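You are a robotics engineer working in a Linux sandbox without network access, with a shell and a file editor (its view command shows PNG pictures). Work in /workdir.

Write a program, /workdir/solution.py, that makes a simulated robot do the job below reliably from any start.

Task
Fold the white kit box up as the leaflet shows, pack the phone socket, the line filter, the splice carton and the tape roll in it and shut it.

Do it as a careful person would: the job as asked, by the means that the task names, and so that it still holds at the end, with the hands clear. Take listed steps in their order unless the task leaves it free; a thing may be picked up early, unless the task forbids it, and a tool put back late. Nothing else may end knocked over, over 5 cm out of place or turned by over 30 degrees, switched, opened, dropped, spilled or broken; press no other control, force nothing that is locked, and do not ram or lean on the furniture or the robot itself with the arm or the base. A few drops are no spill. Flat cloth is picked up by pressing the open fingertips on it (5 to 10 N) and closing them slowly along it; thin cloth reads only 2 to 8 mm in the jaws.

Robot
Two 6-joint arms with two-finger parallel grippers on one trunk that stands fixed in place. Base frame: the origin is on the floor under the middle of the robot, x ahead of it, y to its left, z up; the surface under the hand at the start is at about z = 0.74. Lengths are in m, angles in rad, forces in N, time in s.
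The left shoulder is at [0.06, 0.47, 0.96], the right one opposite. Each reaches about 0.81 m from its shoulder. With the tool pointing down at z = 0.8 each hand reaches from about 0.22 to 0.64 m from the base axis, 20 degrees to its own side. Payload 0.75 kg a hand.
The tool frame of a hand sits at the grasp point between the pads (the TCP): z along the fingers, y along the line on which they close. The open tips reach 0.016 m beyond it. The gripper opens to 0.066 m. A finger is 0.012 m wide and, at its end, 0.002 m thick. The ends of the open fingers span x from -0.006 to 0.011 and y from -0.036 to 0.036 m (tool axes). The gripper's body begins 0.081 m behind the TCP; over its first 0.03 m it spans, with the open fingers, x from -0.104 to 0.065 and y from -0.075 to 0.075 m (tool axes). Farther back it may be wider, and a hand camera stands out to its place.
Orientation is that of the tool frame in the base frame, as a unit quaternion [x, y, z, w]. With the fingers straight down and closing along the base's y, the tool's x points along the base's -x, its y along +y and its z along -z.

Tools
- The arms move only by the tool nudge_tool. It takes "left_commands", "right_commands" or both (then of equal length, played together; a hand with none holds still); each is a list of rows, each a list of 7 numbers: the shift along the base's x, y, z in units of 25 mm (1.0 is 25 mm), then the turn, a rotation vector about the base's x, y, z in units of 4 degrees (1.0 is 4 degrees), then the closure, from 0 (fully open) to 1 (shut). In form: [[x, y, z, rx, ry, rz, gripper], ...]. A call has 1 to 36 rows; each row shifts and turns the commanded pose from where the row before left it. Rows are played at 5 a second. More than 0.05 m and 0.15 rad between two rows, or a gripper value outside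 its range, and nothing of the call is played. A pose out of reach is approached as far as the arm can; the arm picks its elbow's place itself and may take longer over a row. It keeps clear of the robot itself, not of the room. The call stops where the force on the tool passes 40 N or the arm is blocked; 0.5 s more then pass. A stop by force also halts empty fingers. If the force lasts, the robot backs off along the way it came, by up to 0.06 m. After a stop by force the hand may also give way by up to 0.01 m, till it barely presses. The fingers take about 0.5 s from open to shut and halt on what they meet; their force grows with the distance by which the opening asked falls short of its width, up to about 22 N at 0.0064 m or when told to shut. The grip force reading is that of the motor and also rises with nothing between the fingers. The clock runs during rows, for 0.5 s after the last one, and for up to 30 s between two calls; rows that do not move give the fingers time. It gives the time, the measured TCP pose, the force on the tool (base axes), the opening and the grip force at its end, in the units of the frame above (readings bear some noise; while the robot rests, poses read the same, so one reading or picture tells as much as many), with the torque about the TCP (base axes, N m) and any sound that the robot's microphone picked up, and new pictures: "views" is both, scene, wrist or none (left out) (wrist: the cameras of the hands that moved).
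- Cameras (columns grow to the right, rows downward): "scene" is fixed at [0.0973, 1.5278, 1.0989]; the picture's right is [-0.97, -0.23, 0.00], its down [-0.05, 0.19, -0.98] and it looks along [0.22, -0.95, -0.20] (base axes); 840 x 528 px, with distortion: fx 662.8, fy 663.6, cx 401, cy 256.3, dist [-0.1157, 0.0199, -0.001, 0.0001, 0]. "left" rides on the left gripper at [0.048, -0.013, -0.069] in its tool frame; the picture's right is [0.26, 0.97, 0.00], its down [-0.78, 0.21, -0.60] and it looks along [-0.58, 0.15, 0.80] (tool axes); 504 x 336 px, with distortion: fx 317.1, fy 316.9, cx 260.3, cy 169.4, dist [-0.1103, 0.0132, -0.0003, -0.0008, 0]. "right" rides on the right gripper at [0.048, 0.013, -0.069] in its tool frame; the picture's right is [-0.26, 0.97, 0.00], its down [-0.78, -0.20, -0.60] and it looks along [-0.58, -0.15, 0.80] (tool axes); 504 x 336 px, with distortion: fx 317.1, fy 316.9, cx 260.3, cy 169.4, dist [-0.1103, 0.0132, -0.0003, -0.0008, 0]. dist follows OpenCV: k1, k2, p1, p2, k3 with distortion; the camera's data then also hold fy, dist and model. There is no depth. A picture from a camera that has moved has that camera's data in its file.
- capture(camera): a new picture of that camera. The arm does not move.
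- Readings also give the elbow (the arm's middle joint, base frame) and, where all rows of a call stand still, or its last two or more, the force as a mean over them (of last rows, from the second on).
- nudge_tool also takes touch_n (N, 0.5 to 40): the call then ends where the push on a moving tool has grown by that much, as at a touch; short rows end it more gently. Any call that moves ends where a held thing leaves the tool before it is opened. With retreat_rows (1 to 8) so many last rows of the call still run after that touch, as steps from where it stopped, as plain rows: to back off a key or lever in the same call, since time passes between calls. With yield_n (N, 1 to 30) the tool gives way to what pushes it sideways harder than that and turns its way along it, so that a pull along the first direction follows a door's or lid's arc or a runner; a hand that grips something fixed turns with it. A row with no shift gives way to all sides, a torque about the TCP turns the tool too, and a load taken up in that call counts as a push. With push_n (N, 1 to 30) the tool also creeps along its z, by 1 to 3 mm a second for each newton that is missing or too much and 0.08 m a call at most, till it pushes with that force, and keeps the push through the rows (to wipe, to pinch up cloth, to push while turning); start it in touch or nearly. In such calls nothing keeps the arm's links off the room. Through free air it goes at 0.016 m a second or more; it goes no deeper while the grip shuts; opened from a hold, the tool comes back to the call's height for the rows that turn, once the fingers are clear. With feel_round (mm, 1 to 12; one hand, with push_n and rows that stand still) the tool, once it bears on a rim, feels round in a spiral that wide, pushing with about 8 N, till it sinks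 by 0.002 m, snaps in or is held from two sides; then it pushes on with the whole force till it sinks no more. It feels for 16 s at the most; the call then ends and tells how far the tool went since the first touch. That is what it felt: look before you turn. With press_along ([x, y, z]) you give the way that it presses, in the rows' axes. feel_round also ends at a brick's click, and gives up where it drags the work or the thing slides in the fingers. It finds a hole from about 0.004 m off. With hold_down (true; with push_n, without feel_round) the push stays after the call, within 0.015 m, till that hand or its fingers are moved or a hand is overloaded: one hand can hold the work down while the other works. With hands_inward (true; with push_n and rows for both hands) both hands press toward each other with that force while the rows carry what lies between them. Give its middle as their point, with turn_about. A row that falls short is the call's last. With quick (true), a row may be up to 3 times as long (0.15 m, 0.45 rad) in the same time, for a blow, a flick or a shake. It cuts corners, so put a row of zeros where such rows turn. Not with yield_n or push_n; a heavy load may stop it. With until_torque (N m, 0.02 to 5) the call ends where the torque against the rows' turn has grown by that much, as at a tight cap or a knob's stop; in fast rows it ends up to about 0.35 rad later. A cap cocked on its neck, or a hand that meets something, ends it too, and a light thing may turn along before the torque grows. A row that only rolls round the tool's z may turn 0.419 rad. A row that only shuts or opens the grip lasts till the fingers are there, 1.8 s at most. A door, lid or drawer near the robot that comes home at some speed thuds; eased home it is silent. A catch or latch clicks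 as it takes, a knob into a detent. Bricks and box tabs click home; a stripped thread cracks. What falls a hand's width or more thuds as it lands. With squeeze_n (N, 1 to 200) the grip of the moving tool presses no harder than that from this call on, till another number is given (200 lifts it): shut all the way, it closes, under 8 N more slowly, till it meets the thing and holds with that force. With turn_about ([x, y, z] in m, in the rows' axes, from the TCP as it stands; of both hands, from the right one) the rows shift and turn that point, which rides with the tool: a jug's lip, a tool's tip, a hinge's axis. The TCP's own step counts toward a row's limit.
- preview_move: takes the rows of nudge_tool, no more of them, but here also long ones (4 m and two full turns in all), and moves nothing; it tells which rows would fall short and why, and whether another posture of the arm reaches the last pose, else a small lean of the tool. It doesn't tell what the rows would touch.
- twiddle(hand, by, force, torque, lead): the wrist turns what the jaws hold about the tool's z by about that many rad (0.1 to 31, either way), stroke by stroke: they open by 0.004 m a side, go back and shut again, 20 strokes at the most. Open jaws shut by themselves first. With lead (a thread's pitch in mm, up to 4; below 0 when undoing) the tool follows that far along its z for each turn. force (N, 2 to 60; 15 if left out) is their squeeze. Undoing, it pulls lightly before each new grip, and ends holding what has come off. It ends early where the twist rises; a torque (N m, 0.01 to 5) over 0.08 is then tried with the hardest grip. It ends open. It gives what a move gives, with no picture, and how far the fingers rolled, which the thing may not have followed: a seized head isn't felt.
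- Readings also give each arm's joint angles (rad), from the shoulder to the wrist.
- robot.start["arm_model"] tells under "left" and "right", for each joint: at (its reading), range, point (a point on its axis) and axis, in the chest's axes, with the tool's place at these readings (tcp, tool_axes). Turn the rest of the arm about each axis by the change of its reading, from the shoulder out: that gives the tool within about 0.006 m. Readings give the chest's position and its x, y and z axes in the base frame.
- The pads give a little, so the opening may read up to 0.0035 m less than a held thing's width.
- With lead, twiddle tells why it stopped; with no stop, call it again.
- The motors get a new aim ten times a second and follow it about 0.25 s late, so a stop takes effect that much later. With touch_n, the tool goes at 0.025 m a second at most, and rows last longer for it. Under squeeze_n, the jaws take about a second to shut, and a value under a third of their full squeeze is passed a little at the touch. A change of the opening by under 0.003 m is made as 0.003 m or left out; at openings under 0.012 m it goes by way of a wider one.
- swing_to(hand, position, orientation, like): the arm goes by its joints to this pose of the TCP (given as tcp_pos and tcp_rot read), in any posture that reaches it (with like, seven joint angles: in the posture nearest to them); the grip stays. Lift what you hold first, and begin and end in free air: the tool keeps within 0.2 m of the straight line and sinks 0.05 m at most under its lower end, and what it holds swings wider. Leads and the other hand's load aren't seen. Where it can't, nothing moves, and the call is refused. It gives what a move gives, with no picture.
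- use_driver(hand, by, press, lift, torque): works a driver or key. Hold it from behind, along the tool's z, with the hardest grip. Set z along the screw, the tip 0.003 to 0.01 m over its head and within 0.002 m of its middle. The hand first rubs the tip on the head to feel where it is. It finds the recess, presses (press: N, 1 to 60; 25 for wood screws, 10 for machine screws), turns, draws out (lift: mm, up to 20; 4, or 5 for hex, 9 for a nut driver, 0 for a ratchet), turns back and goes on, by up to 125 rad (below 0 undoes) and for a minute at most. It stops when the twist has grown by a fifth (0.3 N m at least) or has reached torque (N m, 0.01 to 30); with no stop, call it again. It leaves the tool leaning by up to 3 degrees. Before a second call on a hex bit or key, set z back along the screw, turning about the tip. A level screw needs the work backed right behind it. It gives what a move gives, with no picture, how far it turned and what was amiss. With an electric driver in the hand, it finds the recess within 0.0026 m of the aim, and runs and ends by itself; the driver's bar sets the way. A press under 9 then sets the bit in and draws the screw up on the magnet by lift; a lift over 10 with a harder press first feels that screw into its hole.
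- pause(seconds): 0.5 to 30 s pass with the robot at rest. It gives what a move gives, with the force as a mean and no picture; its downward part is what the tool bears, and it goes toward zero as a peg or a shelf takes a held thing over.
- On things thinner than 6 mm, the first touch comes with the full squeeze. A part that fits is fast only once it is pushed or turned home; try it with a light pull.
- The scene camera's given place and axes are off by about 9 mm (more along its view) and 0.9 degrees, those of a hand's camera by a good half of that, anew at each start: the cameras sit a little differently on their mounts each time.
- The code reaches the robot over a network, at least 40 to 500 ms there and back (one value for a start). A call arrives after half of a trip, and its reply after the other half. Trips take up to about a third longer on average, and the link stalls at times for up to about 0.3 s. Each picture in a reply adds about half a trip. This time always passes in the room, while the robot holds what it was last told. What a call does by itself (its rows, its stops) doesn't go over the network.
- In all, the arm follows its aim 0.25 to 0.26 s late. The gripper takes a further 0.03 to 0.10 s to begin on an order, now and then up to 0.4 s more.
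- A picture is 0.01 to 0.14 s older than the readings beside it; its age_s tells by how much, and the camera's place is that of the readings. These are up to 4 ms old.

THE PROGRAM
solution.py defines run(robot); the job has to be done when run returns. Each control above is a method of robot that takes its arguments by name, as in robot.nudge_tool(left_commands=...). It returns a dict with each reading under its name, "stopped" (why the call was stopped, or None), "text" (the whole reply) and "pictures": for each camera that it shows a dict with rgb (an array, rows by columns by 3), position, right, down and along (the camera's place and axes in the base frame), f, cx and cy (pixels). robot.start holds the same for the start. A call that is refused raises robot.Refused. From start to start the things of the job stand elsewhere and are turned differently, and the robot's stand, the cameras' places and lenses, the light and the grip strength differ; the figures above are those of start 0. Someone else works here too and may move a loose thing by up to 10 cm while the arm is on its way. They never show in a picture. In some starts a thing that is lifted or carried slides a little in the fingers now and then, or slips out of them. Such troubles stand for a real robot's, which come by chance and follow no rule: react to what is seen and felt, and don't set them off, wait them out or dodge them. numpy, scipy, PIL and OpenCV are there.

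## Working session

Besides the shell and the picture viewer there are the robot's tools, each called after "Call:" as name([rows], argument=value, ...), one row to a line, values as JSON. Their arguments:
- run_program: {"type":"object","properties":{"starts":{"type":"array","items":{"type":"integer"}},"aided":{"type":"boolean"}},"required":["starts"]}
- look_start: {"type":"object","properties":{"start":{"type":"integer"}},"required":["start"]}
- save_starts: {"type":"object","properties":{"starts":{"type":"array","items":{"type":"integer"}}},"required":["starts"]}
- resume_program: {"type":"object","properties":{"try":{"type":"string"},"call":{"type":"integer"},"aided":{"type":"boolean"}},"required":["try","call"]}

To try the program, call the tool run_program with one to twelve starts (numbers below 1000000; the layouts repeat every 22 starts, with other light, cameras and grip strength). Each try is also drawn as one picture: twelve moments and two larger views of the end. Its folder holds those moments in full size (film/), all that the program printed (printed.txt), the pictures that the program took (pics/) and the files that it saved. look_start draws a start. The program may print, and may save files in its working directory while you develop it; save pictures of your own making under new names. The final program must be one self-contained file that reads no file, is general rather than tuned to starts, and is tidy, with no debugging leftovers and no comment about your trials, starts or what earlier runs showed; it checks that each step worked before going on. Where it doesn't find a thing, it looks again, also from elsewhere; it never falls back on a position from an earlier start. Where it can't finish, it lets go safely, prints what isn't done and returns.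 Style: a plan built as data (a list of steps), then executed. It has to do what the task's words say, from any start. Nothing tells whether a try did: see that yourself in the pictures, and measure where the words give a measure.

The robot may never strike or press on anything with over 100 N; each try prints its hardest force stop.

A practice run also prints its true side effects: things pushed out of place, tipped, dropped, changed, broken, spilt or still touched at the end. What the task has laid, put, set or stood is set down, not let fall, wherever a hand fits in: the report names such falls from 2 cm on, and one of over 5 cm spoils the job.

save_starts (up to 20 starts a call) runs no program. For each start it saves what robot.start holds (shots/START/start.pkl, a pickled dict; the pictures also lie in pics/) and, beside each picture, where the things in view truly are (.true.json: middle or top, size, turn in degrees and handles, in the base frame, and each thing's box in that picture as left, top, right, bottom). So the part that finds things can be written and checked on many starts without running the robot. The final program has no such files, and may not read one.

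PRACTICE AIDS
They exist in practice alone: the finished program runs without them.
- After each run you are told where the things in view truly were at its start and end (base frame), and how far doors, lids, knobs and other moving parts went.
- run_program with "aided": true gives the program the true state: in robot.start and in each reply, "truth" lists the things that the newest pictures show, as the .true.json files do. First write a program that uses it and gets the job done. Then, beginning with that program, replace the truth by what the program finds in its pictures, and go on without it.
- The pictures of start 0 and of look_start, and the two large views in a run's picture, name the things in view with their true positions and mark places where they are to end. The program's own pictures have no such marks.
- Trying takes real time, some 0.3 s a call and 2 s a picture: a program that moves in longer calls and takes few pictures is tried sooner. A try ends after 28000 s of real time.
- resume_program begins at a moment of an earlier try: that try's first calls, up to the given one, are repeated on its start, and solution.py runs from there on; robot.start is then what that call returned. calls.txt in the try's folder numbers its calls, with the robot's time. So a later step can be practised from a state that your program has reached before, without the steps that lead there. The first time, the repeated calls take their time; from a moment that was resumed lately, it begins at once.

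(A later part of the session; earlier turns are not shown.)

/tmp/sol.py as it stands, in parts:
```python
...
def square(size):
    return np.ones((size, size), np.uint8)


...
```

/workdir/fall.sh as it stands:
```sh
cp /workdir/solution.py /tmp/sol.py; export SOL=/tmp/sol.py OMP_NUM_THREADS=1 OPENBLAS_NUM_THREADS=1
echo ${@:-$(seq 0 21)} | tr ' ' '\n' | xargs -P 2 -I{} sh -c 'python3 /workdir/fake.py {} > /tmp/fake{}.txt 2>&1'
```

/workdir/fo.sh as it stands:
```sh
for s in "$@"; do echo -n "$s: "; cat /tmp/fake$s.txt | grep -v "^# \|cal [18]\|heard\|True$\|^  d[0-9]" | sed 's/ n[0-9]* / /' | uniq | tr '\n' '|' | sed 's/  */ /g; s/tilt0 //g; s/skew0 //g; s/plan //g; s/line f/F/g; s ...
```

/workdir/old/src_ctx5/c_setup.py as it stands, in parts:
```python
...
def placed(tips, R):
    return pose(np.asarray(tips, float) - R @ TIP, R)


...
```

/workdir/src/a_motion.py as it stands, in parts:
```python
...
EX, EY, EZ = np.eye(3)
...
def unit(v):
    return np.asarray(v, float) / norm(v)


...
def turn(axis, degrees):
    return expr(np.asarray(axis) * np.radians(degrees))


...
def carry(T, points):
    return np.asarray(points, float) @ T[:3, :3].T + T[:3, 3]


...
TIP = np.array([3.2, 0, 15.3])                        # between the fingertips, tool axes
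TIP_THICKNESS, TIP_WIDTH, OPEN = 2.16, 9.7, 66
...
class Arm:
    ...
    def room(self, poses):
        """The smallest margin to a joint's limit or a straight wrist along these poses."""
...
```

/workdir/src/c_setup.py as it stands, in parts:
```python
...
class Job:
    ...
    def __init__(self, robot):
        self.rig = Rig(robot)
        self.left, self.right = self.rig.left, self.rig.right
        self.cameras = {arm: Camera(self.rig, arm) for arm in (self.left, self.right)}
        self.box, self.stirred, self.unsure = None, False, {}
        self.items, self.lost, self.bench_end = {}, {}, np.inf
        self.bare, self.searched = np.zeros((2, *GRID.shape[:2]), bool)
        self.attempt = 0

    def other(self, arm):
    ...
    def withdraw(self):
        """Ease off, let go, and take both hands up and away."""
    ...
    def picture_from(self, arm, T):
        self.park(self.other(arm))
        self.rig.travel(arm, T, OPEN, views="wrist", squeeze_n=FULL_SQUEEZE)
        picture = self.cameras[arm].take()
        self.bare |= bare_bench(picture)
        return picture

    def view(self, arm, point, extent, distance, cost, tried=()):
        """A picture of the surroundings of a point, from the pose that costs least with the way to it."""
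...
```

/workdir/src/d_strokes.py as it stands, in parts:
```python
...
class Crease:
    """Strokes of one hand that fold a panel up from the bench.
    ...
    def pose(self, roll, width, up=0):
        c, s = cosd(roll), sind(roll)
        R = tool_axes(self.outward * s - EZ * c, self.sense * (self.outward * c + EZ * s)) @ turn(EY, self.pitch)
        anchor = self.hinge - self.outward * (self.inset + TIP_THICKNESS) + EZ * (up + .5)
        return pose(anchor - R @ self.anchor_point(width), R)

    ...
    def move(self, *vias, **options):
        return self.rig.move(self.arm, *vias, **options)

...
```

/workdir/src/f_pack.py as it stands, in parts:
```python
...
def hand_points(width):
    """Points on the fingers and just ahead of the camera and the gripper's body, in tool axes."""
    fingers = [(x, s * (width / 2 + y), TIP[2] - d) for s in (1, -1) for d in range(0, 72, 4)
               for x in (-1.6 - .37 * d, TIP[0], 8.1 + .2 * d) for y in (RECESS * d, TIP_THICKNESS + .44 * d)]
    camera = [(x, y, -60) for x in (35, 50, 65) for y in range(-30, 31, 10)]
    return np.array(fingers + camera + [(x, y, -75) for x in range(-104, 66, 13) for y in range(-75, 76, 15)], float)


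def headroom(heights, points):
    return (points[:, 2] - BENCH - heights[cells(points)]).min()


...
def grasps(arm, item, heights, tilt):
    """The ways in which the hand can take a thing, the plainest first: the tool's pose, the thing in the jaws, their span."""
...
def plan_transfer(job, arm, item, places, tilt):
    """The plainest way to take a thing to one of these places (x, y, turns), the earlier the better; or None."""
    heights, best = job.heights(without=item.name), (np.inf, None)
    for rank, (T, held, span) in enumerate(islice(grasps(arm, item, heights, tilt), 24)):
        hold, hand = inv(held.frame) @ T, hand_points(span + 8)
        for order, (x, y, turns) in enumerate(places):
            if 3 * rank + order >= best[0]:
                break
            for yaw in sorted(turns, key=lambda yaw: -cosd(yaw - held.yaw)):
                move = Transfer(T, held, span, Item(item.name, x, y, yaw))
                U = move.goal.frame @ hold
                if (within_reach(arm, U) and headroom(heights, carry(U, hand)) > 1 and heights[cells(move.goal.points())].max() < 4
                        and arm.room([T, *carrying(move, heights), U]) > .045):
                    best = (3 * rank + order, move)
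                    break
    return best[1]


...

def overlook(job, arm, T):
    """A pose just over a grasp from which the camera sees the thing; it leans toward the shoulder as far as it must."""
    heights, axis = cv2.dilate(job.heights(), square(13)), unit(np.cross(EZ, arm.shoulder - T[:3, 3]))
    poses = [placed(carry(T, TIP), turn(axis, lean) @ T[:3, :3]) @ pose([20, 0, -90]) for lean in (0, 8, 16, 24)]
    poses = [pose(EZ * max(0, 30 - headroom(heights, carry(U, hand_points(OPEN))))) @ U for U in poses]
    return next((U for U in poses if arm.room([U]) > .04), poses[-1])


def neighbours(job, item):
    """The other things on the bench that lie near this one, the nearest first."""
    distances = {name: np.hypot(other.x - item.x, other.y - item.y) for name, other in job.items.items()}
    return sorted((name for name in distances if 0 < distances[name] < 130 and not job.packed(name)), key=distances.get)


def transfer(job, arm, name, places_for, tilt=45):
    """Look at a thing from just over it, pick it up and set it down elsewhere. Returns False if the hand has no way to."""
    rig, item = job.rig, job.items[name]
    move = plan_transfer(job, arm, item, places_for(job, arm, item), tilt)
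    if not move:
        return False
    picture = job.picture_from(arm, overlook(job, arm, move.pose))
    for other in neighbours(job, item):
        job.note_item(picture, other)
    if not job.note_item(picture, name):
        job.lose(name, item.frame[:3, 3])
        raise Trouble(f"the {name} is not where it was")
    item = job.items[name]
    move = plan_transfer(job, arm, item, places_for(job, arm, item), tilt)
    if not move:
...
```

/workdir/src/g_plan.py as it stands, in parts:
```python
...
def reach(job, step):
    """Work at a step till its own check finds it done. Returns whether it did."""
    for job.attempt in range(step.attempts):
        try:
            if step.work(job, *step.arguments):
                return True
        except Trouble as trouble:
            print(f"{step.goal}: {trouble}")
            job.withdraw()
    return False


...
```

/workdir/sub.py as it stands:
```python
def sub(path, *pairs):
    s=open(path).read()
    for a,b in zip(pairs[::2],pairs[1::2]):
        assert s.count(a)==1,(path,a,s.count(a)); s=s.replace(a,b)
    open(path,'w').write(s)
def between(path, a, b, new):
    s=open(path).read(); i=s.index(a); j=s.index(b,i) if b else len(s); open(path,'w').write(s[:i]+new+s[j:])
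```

```bash
cd /workdir; python3 - <<'E'
from sub import sub, between
between('src/f_pack.py','def overlook(','def neighbours(','''def overlook(job, arm, T):
    """A picture of the thing from just over its grasp or, if the arm cannot lean to get there, from further off."""
    heights, axis = cv2.dilate(job.heights(), square(13)), unit(np.cross(EZ, arm.shoulder - T[:3, 3]))
    for lean in (0, 8, -8, 16, -16, 24):
        U = placed(carry(T, TIP), turn(axis, lean) @ T[:3, :3]) @ pose([20, 0, -90])
        U = pose(EZ * max(0, 30 - headroom(heights, carry(U, hand_points(OPEN))))) @ U
        if arm.room([U]) > .04:
            return job.picture_from(arm, U)
    return job.view(arm, carry(T, TIP), 10, 270, lambda U: 3 * U[2, 2])


''')
sub('src/f_pack.py','job.picture_from(arm, overlook(job, arm, move.pose))','overlook(job, arm, move.pose)',
'''    """The plainest way to take a thing to one of these places (x, y, turns), the earlier the better; or None."""
    heights, best = job.heights(without=item.name), (np.inf, None)
    for rank, (T, held, span) in enumerate(islice(grasps(arm, item, heights, tilt), 24)):
''','''    """The plainest way to take a thing to one of these places (x, y, turns), the earlier the better; or None.

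    After repeated trouble the plainest grasps come last.
    """
    heights, best = job.heights(without=item.name), (np.inf, None)
    ways, passed = list(islice(grasps(arm, item, heights, tilt), 24)), 2 * max(job.troubles - 1, 0)
    for rank, (T, held, span) in enumerate(ways[passed:] + ways[:passed]):
''')
sub('src/c_setup.py','        self.attempt = 0\n','        self.attempt, self.troubles = 0, 0\n')
sub('src/g_plan.py','''    for job.attempt in range(step.attempts):''','''    job.troubles = 0
    for job.attempt in range(step.attempts):''','''            job.withdraw()
    return False''','''            job.troubles += 1
            job.withdraw()
    return False''')
E
sh m.sh; sh fall.sh 1 16 8 10 17 13 2 5; sh fo.sh 1 16 8 10 17 13 2 5
```

```text
1: The box is folded, packed and shut.| r S -> 458,-132| r F None| l F tilt45 -> 470,600| l S None| r S -> 338,-24| l S -> 411,87| l F -> 340,104| l C tilt24 -> 427,162| l T None| r T -> 338,-24| l T -> 349,169|real 19 sim 1162.1999999999996 |||

16: The box is folded, packed and shut.| l C tilt46 -> 470,600| l S tilt24 -> 408,87| l F None| r F None| l F tilt24 -> 338,-24| l F -> 340,104| l C -> 427,162| l T None| r T tilt34 skew15 -> 338,-24| l T -> 349,169|real 18 sim 1153.399999999999 |||

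8: The box is folded, packed and shut.| l S -> 350,672| l F tilt45 -> 470,732| l C tilt24 -> 374,780| r T tilt34 skew15 -> 530,-84| l S -> 411,87| l F -> 340,104| l C -> 427,162| l T None| r T tilt12 -> 338,-24| l T -> 349,169|real 20 sim 1209.9999999999989 |||

10: The box is folded, packed and shut.| l F -> 338,636| l S tilt12 -> 434,672| l S -> 411,87| l F -> 340,104| l C None| r C tilt35 skew24 -> 338,-24| l C -> 427,162| l T None| r T -> 338,-24| l T -> 349,169|real 20 sim 1171.9999999999986 |||

17: The box is folded, packed and shut.| l S None| r S -> 338,-24| l S -> 411,87| l F None| r F tilt24 -> 338,-24| l F -> 340,104| l C None| r C -> 338,-24| l C -> 427,162| l T None| r T -> 338,-24| l T -> 349,169|real 22 sim 1138.2000000000005 |||

13: The box is folded, packed and shut.| l F -> 338,648| l S tilt24 skew-3 -> 434,672| l C -> 338,744| l S -> 411,87| l F -> 340,104| l C -> 427,162| l T None| r T tilt34 skew60 -> 338,-24| l T -> 349,169|real 23 sim 1151.4 |||

2: The box is folded, packed and shut.| l F tilt45 skew-8 -> 470,600| l S tilt25 -> 411,87| l F -> 340,104| l C None| r C tilt24 -> 338,-24| l C -> 427,162| l T None| r T tilt12 -> 338,-24| l T -> 349,169|real 22 sim 1137.1999999999996 |||

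5: The box is folded, packed and shut.| l S tilt12 -> 470,600| l F tilt34 -> 350,636| l S -> 411,87| l F -> 340,104| l C None| r C -> 338,-24| l C -> 427,162| l T None| r T tilt45 -> 338,-24| l T -> 349,169|real 22 sim 1155.6 |||
```

Call:
run_program(starts=[111,112,115,116,118,119,120,121,122,123,126,127], aided=true)

```text
start 111: the program ran to its end; ended at 183 s after 63 calls; force stops 0; side effects: none; picture: runs/062_start111/film.png
truly, at the start (base frame, m): white kit box middle [0.35, 0.159, 0.741], turned 11.0 degrees; phone socket middle [0.456, -0.096, 0.752], turned -75.0 degrees; white kit box inside top [0.35, 0.16, 0.742], turned 11.0 degrees; line filter middle [0.557, -0.015, 0.751], turned 107.0 degrees; splice carton middle [0.31, -0.12, 0.752], turned 74.0 degrees; tape roll middle [0.549, -0.149, 0.749], turned -177.0 degrees; white kit box inner wall middle [0.385, -0.015, 0.741], turned to -0.0 degrees (shut 90.0, open 0.0); white kit box wall top middle [0.38, 0.012, 0.741], turned to -0.0 degrees (shut 90.0, open 0.0); white kit box left front ear middle [0.26, 0.017, 0.741], turned to -0.0 degrees (shut 90.0, open 0.0); white kit box left side middle [0.235, 0.136, 0.741], turned to 0.0 degrees (shut 90.0, open 0.0); white kit box front wall middle [0.374, 0.04, 0.741], turned to -0.0 degrees (shut 90.0, open 0.0); white kit box back wall middle [0.326, 0.277, 0.741], turned to -0.0 degrees (shut 90.0, open 0.0); white kit box left back ear middle [0.212, 0.253, 0.741], turned to 0.0 degrees (shut 90.0, open 0.0); white kit box right side middle [0.465, 0.182, 0.741], turned to 0.0 degrees (shut 90.0, open 0.0); white kit box right back ear middle [0.441, 0.299, 0.741], turned to 0.0 degrees (shut 90.0, open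 0.0); white kit box right front ear middle [0.489, 0.062, 0.741], turned to -0.0 degrees (shut 90.0, open 0.0)
truly, at the end (base frame, m): white kit box middle [0.35, 0.159, 0.741], turned 11.0 degrees; phone socket middle [0.472, 0.586, 0.752], turned -62.0 degrees; white kit box inside top [0.35, 0.16, 0.742], turned 11.0 degrees; line filter middle [0.557, -0.015, 0.751], turned 107.0 degrees; splice carton middle [0.426, 0.675, 0.752], turned 87.0 degrees; tape roll middle [0.549, -0.149, 0.749], turned -177.0 degrees; white kit box left side middle [0.235, 0.136, 0.741], turned to 0.0 degrees (shut 90.0, open 0.0); white kit box left back ear middle [0.212, 0.253, 0.741], turned to 0.0 degrees (shut 90.0, open 0.0); white kit box left front ear middle [0.26, 0.017, 0.741], turned to -0.0 degrees (shut 90.0, open 0.0); white kit box back wall middle [0.326, 0.277, 0.741], turned to -0.0 degrees (shut 90.0, open 0.0); white kit box front wall middle [0.374, 0.04, 0.741], turned to -0.0 degrees (shut 90.0, open 0.0); white kit box wall top middle [0.38, 0.012, 0.741], turned to -0.0 degrees (shut 90.0, open 0.0); white kit box inner wall middle [0.385, -0.015, 0.741], turned to -0.0 degrees (shut 90.0, open 0.0); white kit box right side middle [0.465, 0.182, 0.741], turned to 0.0 degrees (shut 90.0, open 0.0); white kit box left lid wing middle [0.196, 0.374, 0.741], turned to 0.0 degrees (shut 90.0, open 0.0); white kit box right back ear middle [0.441, 0.299, 0.741], turned to 0.0 degrees (shut 90.0, open 0.0)
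truly, parts that move: white kit box inner wall turns from 90 (shut) to 0 (open) degrees: -0 at the start, -0 to -0 on the way, -0 at the end; white kit box wall top turns from 90 (shut) to 0 (open) degrees: -0 at the start, -0 to -0 on the way, -0 at the end; white kit box left front ear turns from 90 (shut) to 0 (open) degrees: -0 at the start, -0 to -0 on the way, -0 at the end; white kit box left side turns from 90 (shut) to 0 (open) degrees: 0 at the start, 0 to 0 on the way, 0 at the end; white kit box front wall turns from 90 (shut) to 0 (open) degrees: -0 at the start, -0 to -0 on the way, -0 at the end; white kit box back wall turns from 90 (shut) to 0 (open) degrees: -0 at the start, -0 to -0 on the way, -0 at the end; white kit box left back ear turns from 90 (shut) to 0 (open) degrees: 0 at the start, 0 to 0 on the way, 0 at the end; white kit box right side turns from 90 (shut) to 0 (open) degrees: 0 at the start, 0 to 0 on the way, 0 at the end
left side up: a move was stopped: out of reach
left side up: a move was stopped: out of reach

start 112: the program ran to its end; ended at 1729 s after 577 calls; force stops 0; side effects: none; picture: runs/062_start112/film.png
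truly, at the start (base frame, m): white kit box middle [0.411, 0.174, 0.741], turned 37.0 degrees; phone socket middle [0.328, -0.153, 0.752], turned -175.0 degrees; white kit box inside top [0.41, 0.175, 0.742], turned 37.0 degrees; line filter middle [0.454, -0.099, 0.751], turned 161.0 degrees; splice carton middle [0.603, -0.187, 0.752], turned -37.0 degrees; tape roll middle [0.553, -0.097, 0.749], turned -158.0 degrees; white kit box left side middle [0.317, 0.104, 0.741], turned to 0.0 degrees (shut 90.0, open 0.0); white kit box left front ear middle [0.389, 0.007, 0.741], turned to -0.0 degrees (shut 90.0, open 0.0); white kit box left back ear middle [0.246, 0.201, 0.741], turned to 0.0 degrees (shut 90.0, open 0.0); white kit box front wall middle [0.483, 0.077, 0.741], turned to -0.0 degrees (shut 90.0, open 0.0); white kit box back wall middle [0.339, 0.271, 0.741], turned to -0.0 degrees (shut 90.0, open 0.0); white kit box wall top middle [0.5, 0.054, 0.741], turned to -0.0 degrees (shut 90.0, open 0.0); white kit box inner wall middle [0.516, 0.032, 0.741], turned to -0.0 degrees (shut 90.0, open 0.0); white kit box right side middle [0.505, 0.244, 0.741], turned to -0.0 degrees (shut 90.0, open 0.0); white kit box right front ear middle [0.577, 0.146, 0.741], turned to -0.0 degrees (shut 90.0, open 0.0); white kit box right back ear middle [0.433, 0.34, 0.741], turned to 0.0 degrees (shut 90.0, open 0.0)
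truly, at the end (base frame, m): white kit box middle [0.384, 0.132, 0.741], turned -1.0 degrees; phone socket middle [0.403, 0.086, 0.754], turned 177.0 degrees; white kit box inside top [0.384, 0.133, 0.742], turned -1.0 degrees; line filter middle [0.334, 0.101, 0.753], turned -180.0 degrees; splice carton middle [0.425, 0.167, 0.754], turned -1.0 degrees; tape roll middle [0.345, 0.171, 0.751], turned 156.0 degrees; white kit box left lid wing middle [0.299, 0.374, 0.763], turned to 90.3 degrees (shut 90.0, open 0.0); white kit box lid flap middle [0.388, 0.466, 0.763], turned to 74.2 degrees (shut 90.0, open 0.0); white kit box lid middle [0.387, 0.369, 0.742], turned to -1.8 degrees (shut 90.0, open 0.0); white kit box left back ear middle [0.322, 0.227, 0.766], turned to 85.3 degrees (shut 90.0, open 0.0); white kit box right lid wing middle [0.477, 0.372, 0.763], turned to 83.6 degrees (shut 90.0, open 0.0); white kit box back wall middle [0.386, 0.252, 0.742], turned to 1.6 degrees (shut 90.0, open 0.0); white kit box right back ear middle [0.448, 0.225, 0.766], turned to 86.7 degrees (shut 90.0, open 0.0); white kit box left side middle [0.293, 0.133, 0.767], turned to 90.4 degrees (shut 90.0, open 0.0); white kit box right side middle [0.475, 0.131, 0.767], turned to 90.9 degrees (shut 90.0, open 0.0); white kit box wall top middle [0.383, 0.039, 0.793], turned to 88.2 degrees (shut 90.0, open 0.0)
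truly, parts that move: white kit box left side turns from 90 (shut) to 0 (open) degrees: 0 at the start, 0 to 146.9 on the way, 90.4 at the end; white kit box left front ear turns from 90 (shut) to 0 (open) degrees: -0 at the start, -20.6 to 135.3 on the way, 89.6 at the end; white kit box left back ear turns from 90 (shut) to 0 (open) degrees: 0 at the start, -20.6 to 139.4 on the way, 85.3 at the end; white kit box front wall turns from 90 (shut) to 0 (open) degrees: -0 at the start, -0.1 to 93.6 on the way, 89.5 at the end; white kit box back wall turns from 90 (shut) to 0 (open) degrees: -0 at the start, -0.7 to 90.5 on the way, 1.6 at the end; white kit box wall top turns from 90 (shut) to 0 (open) degrees: -0 at the start, -0.1 to 101.7 on the way, 88.2 at the end; white kit box inner wall turns from 90 (shut) to 0 (open) degrees: -0 at the start, -0.1 to 105.7 on the way, 91 at the end; white kit box right side turns from 90 (shut) to 0 (open) degrees: -0 at the start, -0 to 141.6 on the way, 90.9 at the end
Not done: lid shut

start 115: the program ran to its end; ended at 1547 s after 529 calls; force stops 0; side effects: none; picture: runs/062_start115/film.png
truly, at the start (base frame, m): white kit box middle [0.453, 0.145, 0.741], turned 34.0 degrees; phone socket middle [0.323, -0.104, 0.752], turned -93.0 degrees; white kit box inside top [0.453, 0.146, 0.742], turned 34.0 degrees; line filter middle [0.395, -0.134, 0.751], turned -83.0 degrees; splice carton middle [0.553, -0.151, 0.752], turned 166.0 degrees; tape roll middle [0.647, -0.081, 0.749], turned -137.0 degrees; white kit box left side middle [0.357, 0.079, 0.741], turned to 0.0 degrees (shut 90.0, open 0.0); white kit box left back ear middle [0.289, 0.178, 0.741], turned to 0.0 degrees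 (shut 90.0, open 0.0); white kit box left front ear middle [0.426, -0.021, 0.741], turned to -0.0 degrees (shut 90.0, open 0.0); white kit box back wall middle [0.385, 0.245, 0.741], turned to -0.0 degrees (shut 90.0, open 0.0); white kit box left lid wing middle [0.227, 0.283, 0.741], turned to 0.0 degrees (shut 90.0, open 0.0); white kit box front wall middle [0.522, 0.046, 0.741], turned to -0.0 degrees (shut 90.0, open 0.0); white kit box inner wall middle [0.554, -0.001, 0.741], turned to -0.0 degrees (shut 90.0, open 0.0); white kit box lid middle [0.319, 0.341, 0.741], turned to 0.0 degrees (shut 90.0, open 0.0); white kit box wall top middle [0.538, 0.022, 0.741], turned to -0.0 degrees (shut 90.0, open 0.0); white kit box right side middle [0.55, 0.211, 0.741], turned to 0.0 degrees (shut 90.0, open 0.0)
truly, at the end (base frame, m): white kit box left back ear middle [0.32, 0.222, 0.767], turned to 89.5 degrees (shut 90.0, open 0.0); white kit box back wall middle [0.383, 0.225, 0.767], turned to 87.8 degrees (shut 90.0, open 0.0); white kit box lid middle [0.383, 0.135, 0.79], turned to 94.1 degrees (shut 90.0, open 0.0); white kit box left lid wing middle [0.296, 0.132, 0.769], turned to 91.0 degrees (shut 90.0, open 0.0); white kit box left side middle [0.292, 0.129, 0.767], turned to 89.9 degrees (shut 90.0, open 0.0); white kit box right lid wing middle [0.469, 0.132, 0.769], turned to 94.9 degrees (shut 90.0, open 0.0); white kit box right side middle [0.474, 0.13, 0.767], turned to 90.9 degrees (shut 90.0, open 0.0); white kit box wall top middle [0.383, 0.037, 0.793], turned to 87.3 degrees (shut 90.0, open 0.0); white kit box left front ear middle [0.322, 0.037, 0.767], turned to 89.6 degrees (shut 90.0, open 0.0); white kit box lid flap middle [0.383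, 0.043, 0.765], turned to 85.8 degrees (shut 90.0, open 0.0); white kit box inner wall middle [0.383, 0.04, 0.768], turned to 91.9 degrees (shut 90.0, open 0.0); white kit box front wall middle [0.383, 0.035, 0.767], turned to 89.5 degrees (shut 90.0, open 0.0)
truly, parts that move: white kit box left side turns from 90 (shut) to 0 (open) degrees: 0 at the start, 0 to 148 on the way, 89.9 at the end; white kit box left back ear turns from 90 (shut) to 0 (open) degrees: 0 at the start, -24.4 to 138.1 on the way, 89.5 at the end; white kit box left front ear turns from 90 (shut) to 0 (open) degrees: -0 at the start, -24.5 to 136.4 on the way, 89.6 at the end; white kit box back wall turns from 90 (shut) to 0 (open) degrees: -0 at the start, -0.7 to 90.5 on the way, 87.8 at the end; white kit box left lid wing turns from 90 (shut) to 0 (open) degrees: 0 at the start, 0 to 172 on the way, 91 at the end; white kit box front wall turns from 90 (shut) to 0 (open) degrees: -0 at the start, -0.1 to 93.4 on the way, 89.5 at the end; white kit box inner wall turns from 90 (shut) to 0 (open) degrees: -0 at the start, -0.1 to 105.3 on the way, 91.9 at the end; white kit box lid turns from 90 (shut) to 0 (open) degrees: 0 at the start, -2 to 94.1 on the way, 94.1 at the end
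The box is folded, packed and shut.

start 116: the program ran to its end; ended at 610 s after 190 calls; force stops 0; side effects: kit box lid is still touched; kit box left dust is still touched; picture: runs/062_start116/film.png
truly, at the start (base frame, m): white kit box middle [0.453, 0.129, 0.741], turned 18.0 degrees; phone socket middle [0.299, -0.13, 0.752], turned 124.0 degrees; white kit box inside top [0.452, 0.13, 0.742], turned 18.0 degrees; line filter middle [0.373, -0.137, 0.751], turned -89.0 degrees; splice carton middle [0.46, -0.155, 0.752], turned 2.0 degrees; tape roll middle [0.632, -0.13, 0.749], turned 70.0 degrees; white kit box left side middle [0.341, 0.092, 0.741], turned to 0.0 degrees (shut 90.0, open 0.0); white kit box left front ear middle [0.38, -0.023, 0.741], turned to -0.0 degrees (shut 90.0, open 0.0); white kit box left back ear middle [0.304, 0.206, 0.741], turned to 0.0 degrees (shut 90.0, open 0.0); white kit box inner wall middle [0.508, -0.039, 0.741], turned to -0.0 degrees (shut 90.0, open 0.0); white kit box back wall middle [0.415, 0.243, 0.741], turned to -0.0 degrees (shut 90.0, open 0.0); white kit box front wall middle [0.49, 0.014, 0.741], turned to -0.0 degrees (shut 90.0, open 0.0); white kit box wall top middle [0.499, -0.013, 0.741], turned to -0.0 degrees (shut 90.0, open 0.0); white kit box right side middle [0.564, 0.166, 0.741], turned to 0.0 degrees (shut 90.0, open 0.0); white kit box left lid wing middle [0.274, 0.324, 0.741], turned to 0.0 degrees (shut 90.0, open 0.0); white kit box right back ear middle [0.526, 0.279, 0.741], turned to 0.0 degrees (shut 90.0, open 0.0)
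truly, at the end (base frame, m): white kit box middle [0.345, 0.142, 0.979], turned -46.0 degrees; phone socket middle [0.299, -0.13, 0.752], turned 124.0 degrees; white kit box inside top [0.345, 0.143, 0.98], turned -46.0 degrees; line filter middle [0.537, -0.076, 0.751], turned -97.0 degrees; splice carton middle [0.46, -0.155, 0.752], turned 2.0 degrees; white kit box left lid wing middle [0.425, 0.393, 0.958], turned to 24.6 degrees (shut 90.0, open 0.0); white kit box lid middle [0.481, 0.331, 1.024], turned to -5.8 degrees (shut 90.0, open 0.0); white kit box left back ear middle [0.341, 0.298, 0.958], turned to -5.0 degrees (shut 90.0, open 0.0); white kit box lid flap middle [0.552, 0.417, 1.039], turned to 0.2 degrees (shut 90.0, open 0.0); white kit box back wall middle [0.409, 0.24, 1.007], turned to -3.4 degrees (shut 90.0, open 0.0); white kit box right lid wing middle [0.538, 0.277, 1.099], turned to 0.4 degrees (shut 90.0, open 0.0); white kit box right back ear middle [0.44, 0.194, 1.092], turned to 0.1 degrees (shut 90.0, open 0.0); white kit box left side middle [0.279, 0.199, 0.931], turned to 78.9 degrees (shut 90.0, open 0.0); white kit box right side middle [0.377, 0.097, 1.063], turned to 75.8 degrees (shut 90.0, open 0.0); white kit box left front ear middle [0.214, 0.101, 0.9], turned to -5.0 degrees (shut 90.0, open 0.0); white kit box front wall middle [0.281, 0.044, 0.95], turned to 0.4 degrees (shut 90.0, open 0.0)
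truly, parts that move: white kit box left side turns from 90 (shut) to 0 (open) degrees: 0 at the start, 0 to 147.3 on the way, 78.9 at the end; white kit box left front ear turns from 90 (shut) to 0 (open) degrees: -0 at the start, -21.7 to -0 on the way, -5 at the end; white kit box left back ear turns from 90 (shut) to 0 (open) degrees: 0 at the start, -21.7 to 0.1 on the way, -5 at the end; white kit box inner wall turns from 90 (shut) to 0 (open) degrees: -0 at the start, -0 to -0 on the way, 0 at the end; white kit box back wall turns from 90 (shut) to 0 (open) degrees: -0 at the start, -4.5 to 1.8 on the way, -3.4 at the end; white kit box front wall turns from 90 (shut) to 0 (open) degrees: -0 at the start, -0 to 0.4 on the way, 0.4 at the end; white kit box wall top turns from 90 (shut) to 0 (open) degrees: -0 at the start, -0.1 to -0 on the way, -0 at the end; white kit box right side turns from 90 (shut) to 0 (open) degrees: 0 at the start, 0 to 142.4 on the way, 75.8 at the end
left wing up: the box is not to be made out
left wing up: the box is not to be made out

start 118: the program ran to its end; ended at 723 s after 212 calls; force stops 1, the hardest at 46 N; side effects: kit box lid is still touched; kit box left dust is still touched; kit box does not stay where it was left; picture: runs/062_start118/film.png
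truly, at the start (base frame, m): white kit box middle [0.468, 0.29, 0.741], turned -3.0 degrees; phone socket middle [0.363, -0.011, 0.752], turned -46.0 degrees; white kit box inside top [0.468, 0.291, 0.742], turned -3.0 degrees; line filter middle [0.476, -0.036, 0.751], turned 80.0 degrees; splice carton middle [0.377, -0.099, 0.752], turned -19.0 degrees; tape roll middle [0.56, -0.002, 0.749], turned -177.0 degrees; white kit box left front ear middle [0.346, 0.174, 0.741], turned to 0.0 degrees (shut 90.0, open 0.0); white kit box left side middle [0.351, 0.295, 0.741], turned to -0.0 degrees (shut 90.0, open 0.0); white kit box front wall middle [0.463, 0.169, 0.741], turned to 0.0 degrees (shut 90.0, open 0.0); white kit box wall top middle [0.462, 0.141, 0.741], turned to -0.0 degrees (shut 90.0, open 0.0); white kit box inner wall middle [0.46, 0.113, 0.741], turned to -0.0 degrees (shut 90.0, open 0.0); white kit box left back ear middle [0.357, 0.415, 0.741], turned to -0.0 degrees (shut 90.0, open 0.0); white kit box right front ear middle [0.579, 0.163, 0.741], turned to 0.0 degrees (shut 90.0, open 0.0); white kit box back wall middle [0.474, 0.41, 0.741], turned to -0.1 degrees (shut 90.0, open 0.0); white kit box right side middle [0.585, 0.285, 0.741], turned to -0.0 degrees (shut 90.0, open 0.0); white kit box right back ear middle [0.59, 0.404, 0.741], turned to -0.0 degrees (shut 90.0, open 0.0)
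truly, at the end (base frame, m): white kit box middle [0.343, 0.042, 0.925], turned -46.0 degrees; phone socket middle [0.338, 0.673, 0.752], turned -59.0 degrees; white kit box inside top [0.342, 0.042, 0.926], turned -46.0 degrees; line filter middle [0.434, 0.731, 0.751], turned 92.0 degrees; splice carton middle [0.349, 0.781, 0.752], turned 60.0 degrees; tape roll middle [0.56, -0.002, 0.749], turned -177.0 degrees; white kit box left lid wing middle [0.325, 0.294, 0.999], turned to 19.2 degrees (shut 90.0, open 0.0); white kit box lid middle [0.388, 0.23, 1.058], turned to -6.8 degrees (shut 90.0, open 0.0); white kit box left back ear middle [0.275, 0.181, 0.954], turned to -5.1 degrees (shut 90.0, open 0.0); white kit box lid flap middle [0.424, 0.323, 1.112], turned to -1.2 degrees (shut 90.0, open 0.0); white kit box back wall middle [0.354, 0.135, 1.001], turned to -11.1 degrees (shut 90.0, open 0.0); white kit box right lid wing middle [0.449, 0.172, 1.127], turned to 0.5 degrees (shut 90.0, open 0.0); white kit box right back ear middle [0.383, 0.07, 1.074], turned to -2.1 degrees (shut 90.0, open 0.0); white kit box left side middle [0.269, 0.088, 0.878], turned to 78.9 degrees (shut 90.0, open 0.0); white kit box right side middle [0.375, -0.021, 0.996], turned to 77.6 degrees (shut 90.0, open 0.0); white kit box right front ear middle [0.368, -0.113, 0.917], turned to -0.8 degrees (shut 90.0, open 0.0)
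truly, parts that move: white kit box left front ear turns from 90 (shut) to 0 (open) degrees: 0 at the start, -21.2 to 33.4 on the way, 33.3 at the end; white kit box left side turns from 90 (shut) to 0 (open) degrees: -0 at the start, -0 to 146 on the way, 78.9 at the end; white kit box front wall turns from 90 (shut) to 0 (open) degrees: 0 at the start, 0 to 0.3 on the way, 0.1 at the end; white kit box wall top turns from 90 (shut) to 0 (open) degrees: -0 at the start, -0.1 to 0.1 on the way, -0 at the end; white kit box inner wall turns from 90 (shut) to 0 (open) degrees: -0 at the start, -1.1 to 1.4 on the way, -0.9 at the end; white kit box left back ear turns from 90 (shut) to 0 (open) degrees: -0 at the start, -21.2 to 0.1 on the way, -5.1 at the end; white kit box right front ear turns from 90 (shut) to 0 (open) degrees: 0 at the start, -15.1 to 0.4 on the way, -0.8 at the end; white kit box back wall turns from 90 (shut) to 0 (open) degrees: -0.1 at the start, -22 to 8.9 on the way, -11.1 at the end
left wing up: a move was stopped: stopped in row 11 (left hand): the force on the tool passed its limit at 46 N (the readings are from after the stop); the commanded pose is now the measured one
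left wing up: the box is not to be made out
left wing up: the box is not to be made out

start 119: the program ran to its end; ended at 1412 s after 513 calls; force stops 0; side effects: none; picture: runs/062_start119/film.png
truly, at the start (base frame, m): white kit box middle [0.454, 0.086, 0.741], turned 3.0 degrees; phone socket middle [0.317, -0.18, 0.752], turned 90.0 degrees; white kit box inside top [0.454, 0.088, 0.742], turned 3.0 degrees; line filter middle [0.4, -0.197, 0.751], turned -24.0 degrees; splice carton middle [0.52, -0.182, 0.752], turned -10.0 degrees; tape roll middle [0.672, -0.186, 0.749], turned -132.0 degrees; white kit box left side middle [0.338, 0.08, 0.741], turned to 0.0 degrees (shut 90.0, open 0.0); white kit box left front ear middle [0.345, -0.041, 0.741], turned to -0.0 degrees (shut 90.0, open 0.0); white kit box left back ear middle [0.331, 0.2, 0.741], turned to 0.0 degrees (shut 90.0, open 0.0); white kit box front wall middle [0.461, -0.034, 0.741], turned to -0.0 degrees (shut 90.0, open 0.0); white kit box wall top middle [0.463, -0.062, 0.741], turned to -0.0 degrees (shut 90.0, open 0.0); white kit box back wall middle [0.448, 0.207, 0.741], turned to -0.0 degrees (shut 90.0, open 0.0); white kit box inner wall middle [0.464, -0.09, 0.741], turned to -0.0 degrees (shut 90.0, open 0.0); white kit box right side middle [0.571, 0.093, 0.741], turned to 0.0 degrees (shut 90.0, open 0.0); white kit box right front ear middle [0.578, -0.028, 0.741], turned to -0.0 degrees (shut 90.0, open 0.0); white kit box left lid wing middle [0.333, 0.321, 0.741], turned to 0.0 degrees (shut 90.0, open 0.0)
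truly, at the end (base frame, m): white kit box back wall middle [0.393, 0.223, 0.767], turned to 87.8 degrees (shut 90.0, open 0.0); white kit box lid middle [0.392, 0.132, 0.791], turned to 93.7 degrees (shut 90.0, open 0.0); white kit box left lid wing middle [0.304, 0.13, 0.77], turned to 89.0 degrees (shut 90.0, open 0.0); white kit box left side middle [0.301, 0.128, 0.767], turned to 90.7 degrees (shut 90.0, open 0.0); white kit box right lid wing middle [0.478, 0.128, 0.77], turned to 93.8 degrees (shut 90.0, open 0.0); white kit box right side middle [0.483, 0.126, 0.767], turned to 89.8 degrees (shut 90.0, open 0.0); white kit box wall top middle [0.391, 0.034, 0.793], turned to 89.8 degrees (shut 90.0, open 0.0); white kit box lid flap middle [0.391, 0.041, 0.766], turned to 86.2 degrees (shut 90.0, open 0.0); white kit box inner wall middle [0.391, 0.037, 0.767], turned to 89.4 degrees (shut 90.0, open 0.0)
truly, parts that move: white kit box left side turns from 90 (shut) to 0 (open) degrees: 0 at the start, 0 to 145.5 on the way, 90.7 at the end; white kit box left front ear turns from 90 (shut) to 0 (open) degrees: -0 at the start, -16.2 to 135.1 on the way, 89.6 at the end; white kit box left back ear turns from 90 (shut) to 0 (open) degrees: 0 at the start, -16.1 to 139.5 on the way, 89.5 at the end; white kit box front wall turns from 90 (shut) to 0 (open) degrees: -0 at the start, -0.1 to 92.7 on the way, 89.5 at the end; white kit box wall top turns from 90 (shut) to 0 (open) degrees: -0 at the start, -0.1 to 102.2 on the way, 89.8 at the end; white kit box back wall turns from 90 (shut) to 0 (open) degrees: -0 at the start, -3.9 to 90.5 on the way, 87.8 at the end; white kit box inner wall turns from 90 (shut) to 0 (open) degrees: -0 at the start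, -0.4 to 105.2 on the way, 89.4 at the end; white kit box right side turns from 90 (shut) to 0 (open) degrees: 0 at the start, 0 to 147.1 on the way, 89.8 at the end
The box is folded, packed and shut.

start 120: the program ran to its end; ended at 1493 s after 498 calls; force stops 0; side effects: none; picture: runs/062_start120/film.png
truly, at the start (base frame, m): white kit box middle [0.467, 0.276, 0.741], turned -24.0 degrees; phone socket middle [0.385, -0.071, 0.752], turned 0.0 degrees; white kit box inside top [0.467, 0.277, 0.742], turned -24.0 degrees; line filter middle [0.298, 0.017, 0.751], turned 160.0 degrees; splice carton middle [0.576, -0.058, 0.752], turned -45.0 degrees; tape roll middle [0.487, -0.157, 0.749], turned 109.0 degrees; white kit box left side middle [0.36, 0.323, 0.741], turned to -0.0 degrees (shut 90.0, open 0.0); white kit box left front ear middle [0.311, 0.212, 0.741], turned to 0.0 degrees (shut 90.0, open 0.0); white kit box front wall middle [0.418, 0.166, 0.741], turned to 0.0 degrees (shut 90.0, open 0.0); white kit box wall top middle [0.407, 0.14, 0.741], turned to -0.0 degrees (shut 90.0, open 0.0); white kit box inner wall middle [0.396, 0.114, 0.741], turned to -0.0 degrees (shut 90.0, open 0.0); white kit box left back ear middle [0.408, 0.433, 0.741], turned to -0.0 degrees (shut 90.0, open 0.0); white kit box back wall middle [0.516, 0.387, 0.741], turned to -0.1 degrees (shut 90.0, open 0.0); white kit box right side middle [0.574, 0.229, 0.741], turned to -0.0 degrees (shut 90.0, open 0.0); white kit box right front ear middle [0.525, 0.118, 0.741], turned to 0.0 degrees (shut 90.0, open 0.0); white kit box right back ear middle [0.622, 0.339, 0.741], turned to -0.0 degrees (shut 90.0, open 0.0)
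truly, at the end (base frame, m): white kit box middle [0.388, 0.122, 0.741], turned 0.0 degrees; line filter middle [0.346, 0.092, 0.753], turned -179.0 degrees; splice carton middle [0.576, -0.058, 0.752], turned -45.0 degrees; tape roll middle [0.487, -0.157, 0.749], turned 109.0 degrees; white kit box lid flap middle [0.388, 0.45, 0.81], turned to 67.6 degrees (shut 90.0, open 0.0); white kit box left lid wing middle [0.3, 0.357, 0.792], turned to 89.1 degrees (shut 90.0, open 0.0); white kit box lid middle [0.388, 0.357, 0.771], turned to -2.4 degrees (shut 90.0, open 0.0); white kit box right lid wing middle [0.474, 0.357, 0.792], turned to 94.1 degrees (shut 90.0, open 0.0); white kit box left back ear middle [0.325, 0.216, 0.767], turned to 86.9 degrees (shut 90.0, open 0.0); white kit box back wall middle [0.388, 0.242, 0.747], turned to 13.7 degrees (shut 90.0, open 0.0); white kit box right back ear middle [0.451, 0.216, 0.766], turned to 87.7 degrees (shut 90.0, open 0.0); white kit box left side middle [0.298, 0.122, 0.767], turned to 90.4 degrees (shut 90.0, open 0.0); white kit box right side middle [0.479, 0.122, 0.767], turned to 91.0 degrees (shut 90.0, open 0.0); white kit box wall top middle [0.388, 0.03, 0.793], turned to 96.0 degrees (shut 90.0, open 0.0)
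truly, parts that move: white kit box left side turns from 90 (shut) to 0 (open) degrees: -0 at the start, -0 to 147.7 on the way, 90.4 at the end; white kit box left front ear turns from 90 (shut) to 0 (open) degrees: 0 at the start, -21.3 to 136.2 on the way, 89.6 at the end; white kit box front wall turns from 90 (shut) to 0 (open) degrees: 0 at the start, -0.1 to 94.8 on the way, 89.5 at the end; white kit box wall top turns from 90 (shut) to 0 (open) degrees: -0 at the start, -0.1 to 98.1 on the way, 96 at the end; white kit box inner wall turns from 90 (shut) to 0 (open) degrees: -0 at the start, -0.1 to 105.9 on the way, 83.1 at the end; white kit box left back ear turns from 90 (shut) to 0 (open) degrees: -0 at the start, -21.2 to 143.8 on the way, 86.9 at the end; white kit box back wall turns from 90 (shut) to 0 (open) degrees: -0.1 at the start, -0.7 to 13.7 on the way, 13.7 at the end; white kit box right side turns from 90 (shut) to 0 (open) degrees: -0 at the start, -0 to 144.8 on the way, 91 at the end
way clear for the blank: the phone socket is not held as planned
Not done: splice carton packed; tape roll packed; lid shut

start 121: the program ran to its end; ended at 1294 s after 480 calls; force stops 0; side effects: none; picture: runs/062_start121/film.png
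truly, at the start (base frame, m): white kit box middle [0.419, 0.178, 0.741], turned 7.0 degrees; phone socket middle [0.296, -0.093, 0.752], turned -42.0 degrees; white kit box inside top [0.419, 0.18, 0.742], turned 7.0 degrees; line filter middle [0.399, -0.159, 0.751], turned -90.0 degrees; splice carton middle [0.618, -0.147, 0.752], turned -51.0 degrees; tape roll middle [0.528, -0.165, 0.749], turned 165.0 degrees; white kit box front wall middle [0.434, 0.059, 0.741], turned to 0.0 degrees (shut 90.0, open 0.0); white kit box left side middle [0.303, 0.164, 0.741], turned to -0.0 degrees (shut 90.0, open 0.0); white kit box wall top middle [0.437, 0.03, 0.741], turned to -0.0 degrees (shut 90.0, open 0.0); white kit box left front ear middle [0.318, 0.044, 0.741], turned to 0.0 degrees (shut 90.0, open 0.0); white kit box inner wall middle [0.441, 0.003, 0.741], turned to -0.0 degrees (shut 90.0, open 0.0); white kit box right side middle [0.536, 0.192, 0.741], turned to -0.0 degrees (shut 90.0, open 0.0); white kit box right front ear middle [0.55, 0.072, 0.741], turned to 0.0 degrees (shut 90.0, open 0.0); white kit box back wall middle [0.405, 0.298, 0.741], turned to -0.1 degrees (shut 90.0, open 0.0); white kit box left back ear middle [0.289, 0.284, 0.741], turned to -0.0 degrees (shut 90.0, open 0.0); white kit box right back ear middle [0.521, 0.311, 0.741], turned to -0.0 degrees (shut 90.0, open 0.0)
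truly, at the end (base frame, m): white kit box back wall middle [0.378, 0.222, 0.767], turned to 88.7 degrees (shut 90.0, open 0.0); white kit box lid middle [0.376, 0.132, 0.792], turned to 92.2 degrees (shut 90.0, open 0.0); white kit box left lid wing middle [0.288, 0.13, 0.771], turned to 90.4 degrees (shut 90.0, open 0.0); white kit box left side middle [0.285, 0.129, 0.767], turned to 90.6 degrees (shut 90.0, open 0.0); white kit box right side middle [0.466, 0.125, 0.767], turned to 90.2 degrees (shut 90.0, open 0.0); white kit box wall top middle [0.373, 0.034, 0.793], turned to 87.2 degrees (shut 90.0, open 0.0); white kit box lid flap middle [0.374, 0.04, 0.768], turned to 87.8 degrees (shut 90.0, open 0.0); white kit box inner wall middle [0.374, 0.037, 0.768], turned to 92.0 degrees (shut 90.0, open 0.0); kit box leaflet middle [0.694, 0.274, 0.873], turned -92.0 degrees; white kit box front wall middle [0.373, 0.032, 0.767], turned to 89.5 degrees (shut 90.0, open 0.0)
truly, parts that move: white kit box front wall turns from 90 (shut) to 0 (open) degrees: 0 at the start, -0.1 to 93.4 on the way, 89.5 at the end; white kit box left side turns from 90 (shut) to 0 (open) degrees: -0 at the start, -0 to 144.3 on the way, 90.6 at the end; white kit box wall top turns from 90 (shut) to 0 (open) degrees: -0 at the start, -0.1 to 101.6 on the way, 87.2 at the end; white kit box left front ear turns from 90 (shut) to 0 (open) degrees: 0 at the start, -17.2 to 135.3 on the way, 89.6 at the end; white kit box inner wall turns from 90 (shut) to 0 (open) degrees: -0 at the start, -0.1 to 105.4 on the way, 92 at the end; white kit box right side turns from 90 (shut) to 0 (open) degrees: -0 at the start, -0 to 143.8 on the way, 90.2 at the end; white kit box right front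 ear turns from 90 (shut) to 0 (open) degrees: 0 at the start, -14.6 to 136.3 on the way, 89.6 at the end; white kit box back wall turns from 90 (shut) to 0 (open) degrees: -0.1 at the start, -1 to 90.5 on the way, 88.7 at the end
phone socket packed: the phone socket is not held as planned
The box is folded, packed and shut.

start 122: the program ran to its end; ended at 1738 s after 580 calls; force stops 0; side effects: none; picture: runs/062_start122/film.png
truly, at the start (base frame, m): white kit box middle [0.486, 0.17, 0.741], turned 23.0 degrees; phone socket middle [0.322, -0.118, 0.752], turned -173.0 degrees; white kit box inside top [0.485, 0.171, 0.742], turned 23.0 degrees; line filter middle [0.399, -0.183, 0.751], turned 178.0 degrees; splice carton middle [0.417, -0.117, 0.752], turned 1.0 degrees; tape roll middle [0.598, -0.177, 0.749], turned -122.0 degrees; white kit box left side middle [0.378, 0.125, 0.741], turned to 0.0 degrees (shut 90.0, open 0.0); white kit box left back ear middle [0.332, 0.236, 0.741], turned to 0.0 degrees (shut 90.0, open 0.0); white kit box left front ear middle [0.424, 0.013, 0.741], turned to -0.0 degrees (shut 90.0, open 0.0); white kit box back wall middle [0.439, 0.281, 0.741], turned to -0.0 degrees (shut 90.0, open 0.0); white kit box front wall middle [0.532, 0.058, 0.741], turned to -0.0 degrees (shut 90.0, open 0.0); white kit box wall top middle [0.543, 0.032, 0.741], turned to -0.0 degrees (shut 90.0, open 0.0); white kit box left lid wing middle [0.293, 0.351, 0.741], turned to 0.0 degrees (shut 90.0, open 0.0); white kit box inner wall middle [0.554, 0.006, 0.741], turned to -0.0 degrees (shut 90.0, open 0.0); white kit box lid middle [0.395, 0.389, 0.741], turned to 0.0 degrees (shut 90.0, open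 0.0); white kit box right side middle [0.594, 0.215, 0.741], turned to 0.0 degrees (shut 90.0, open 0.0)
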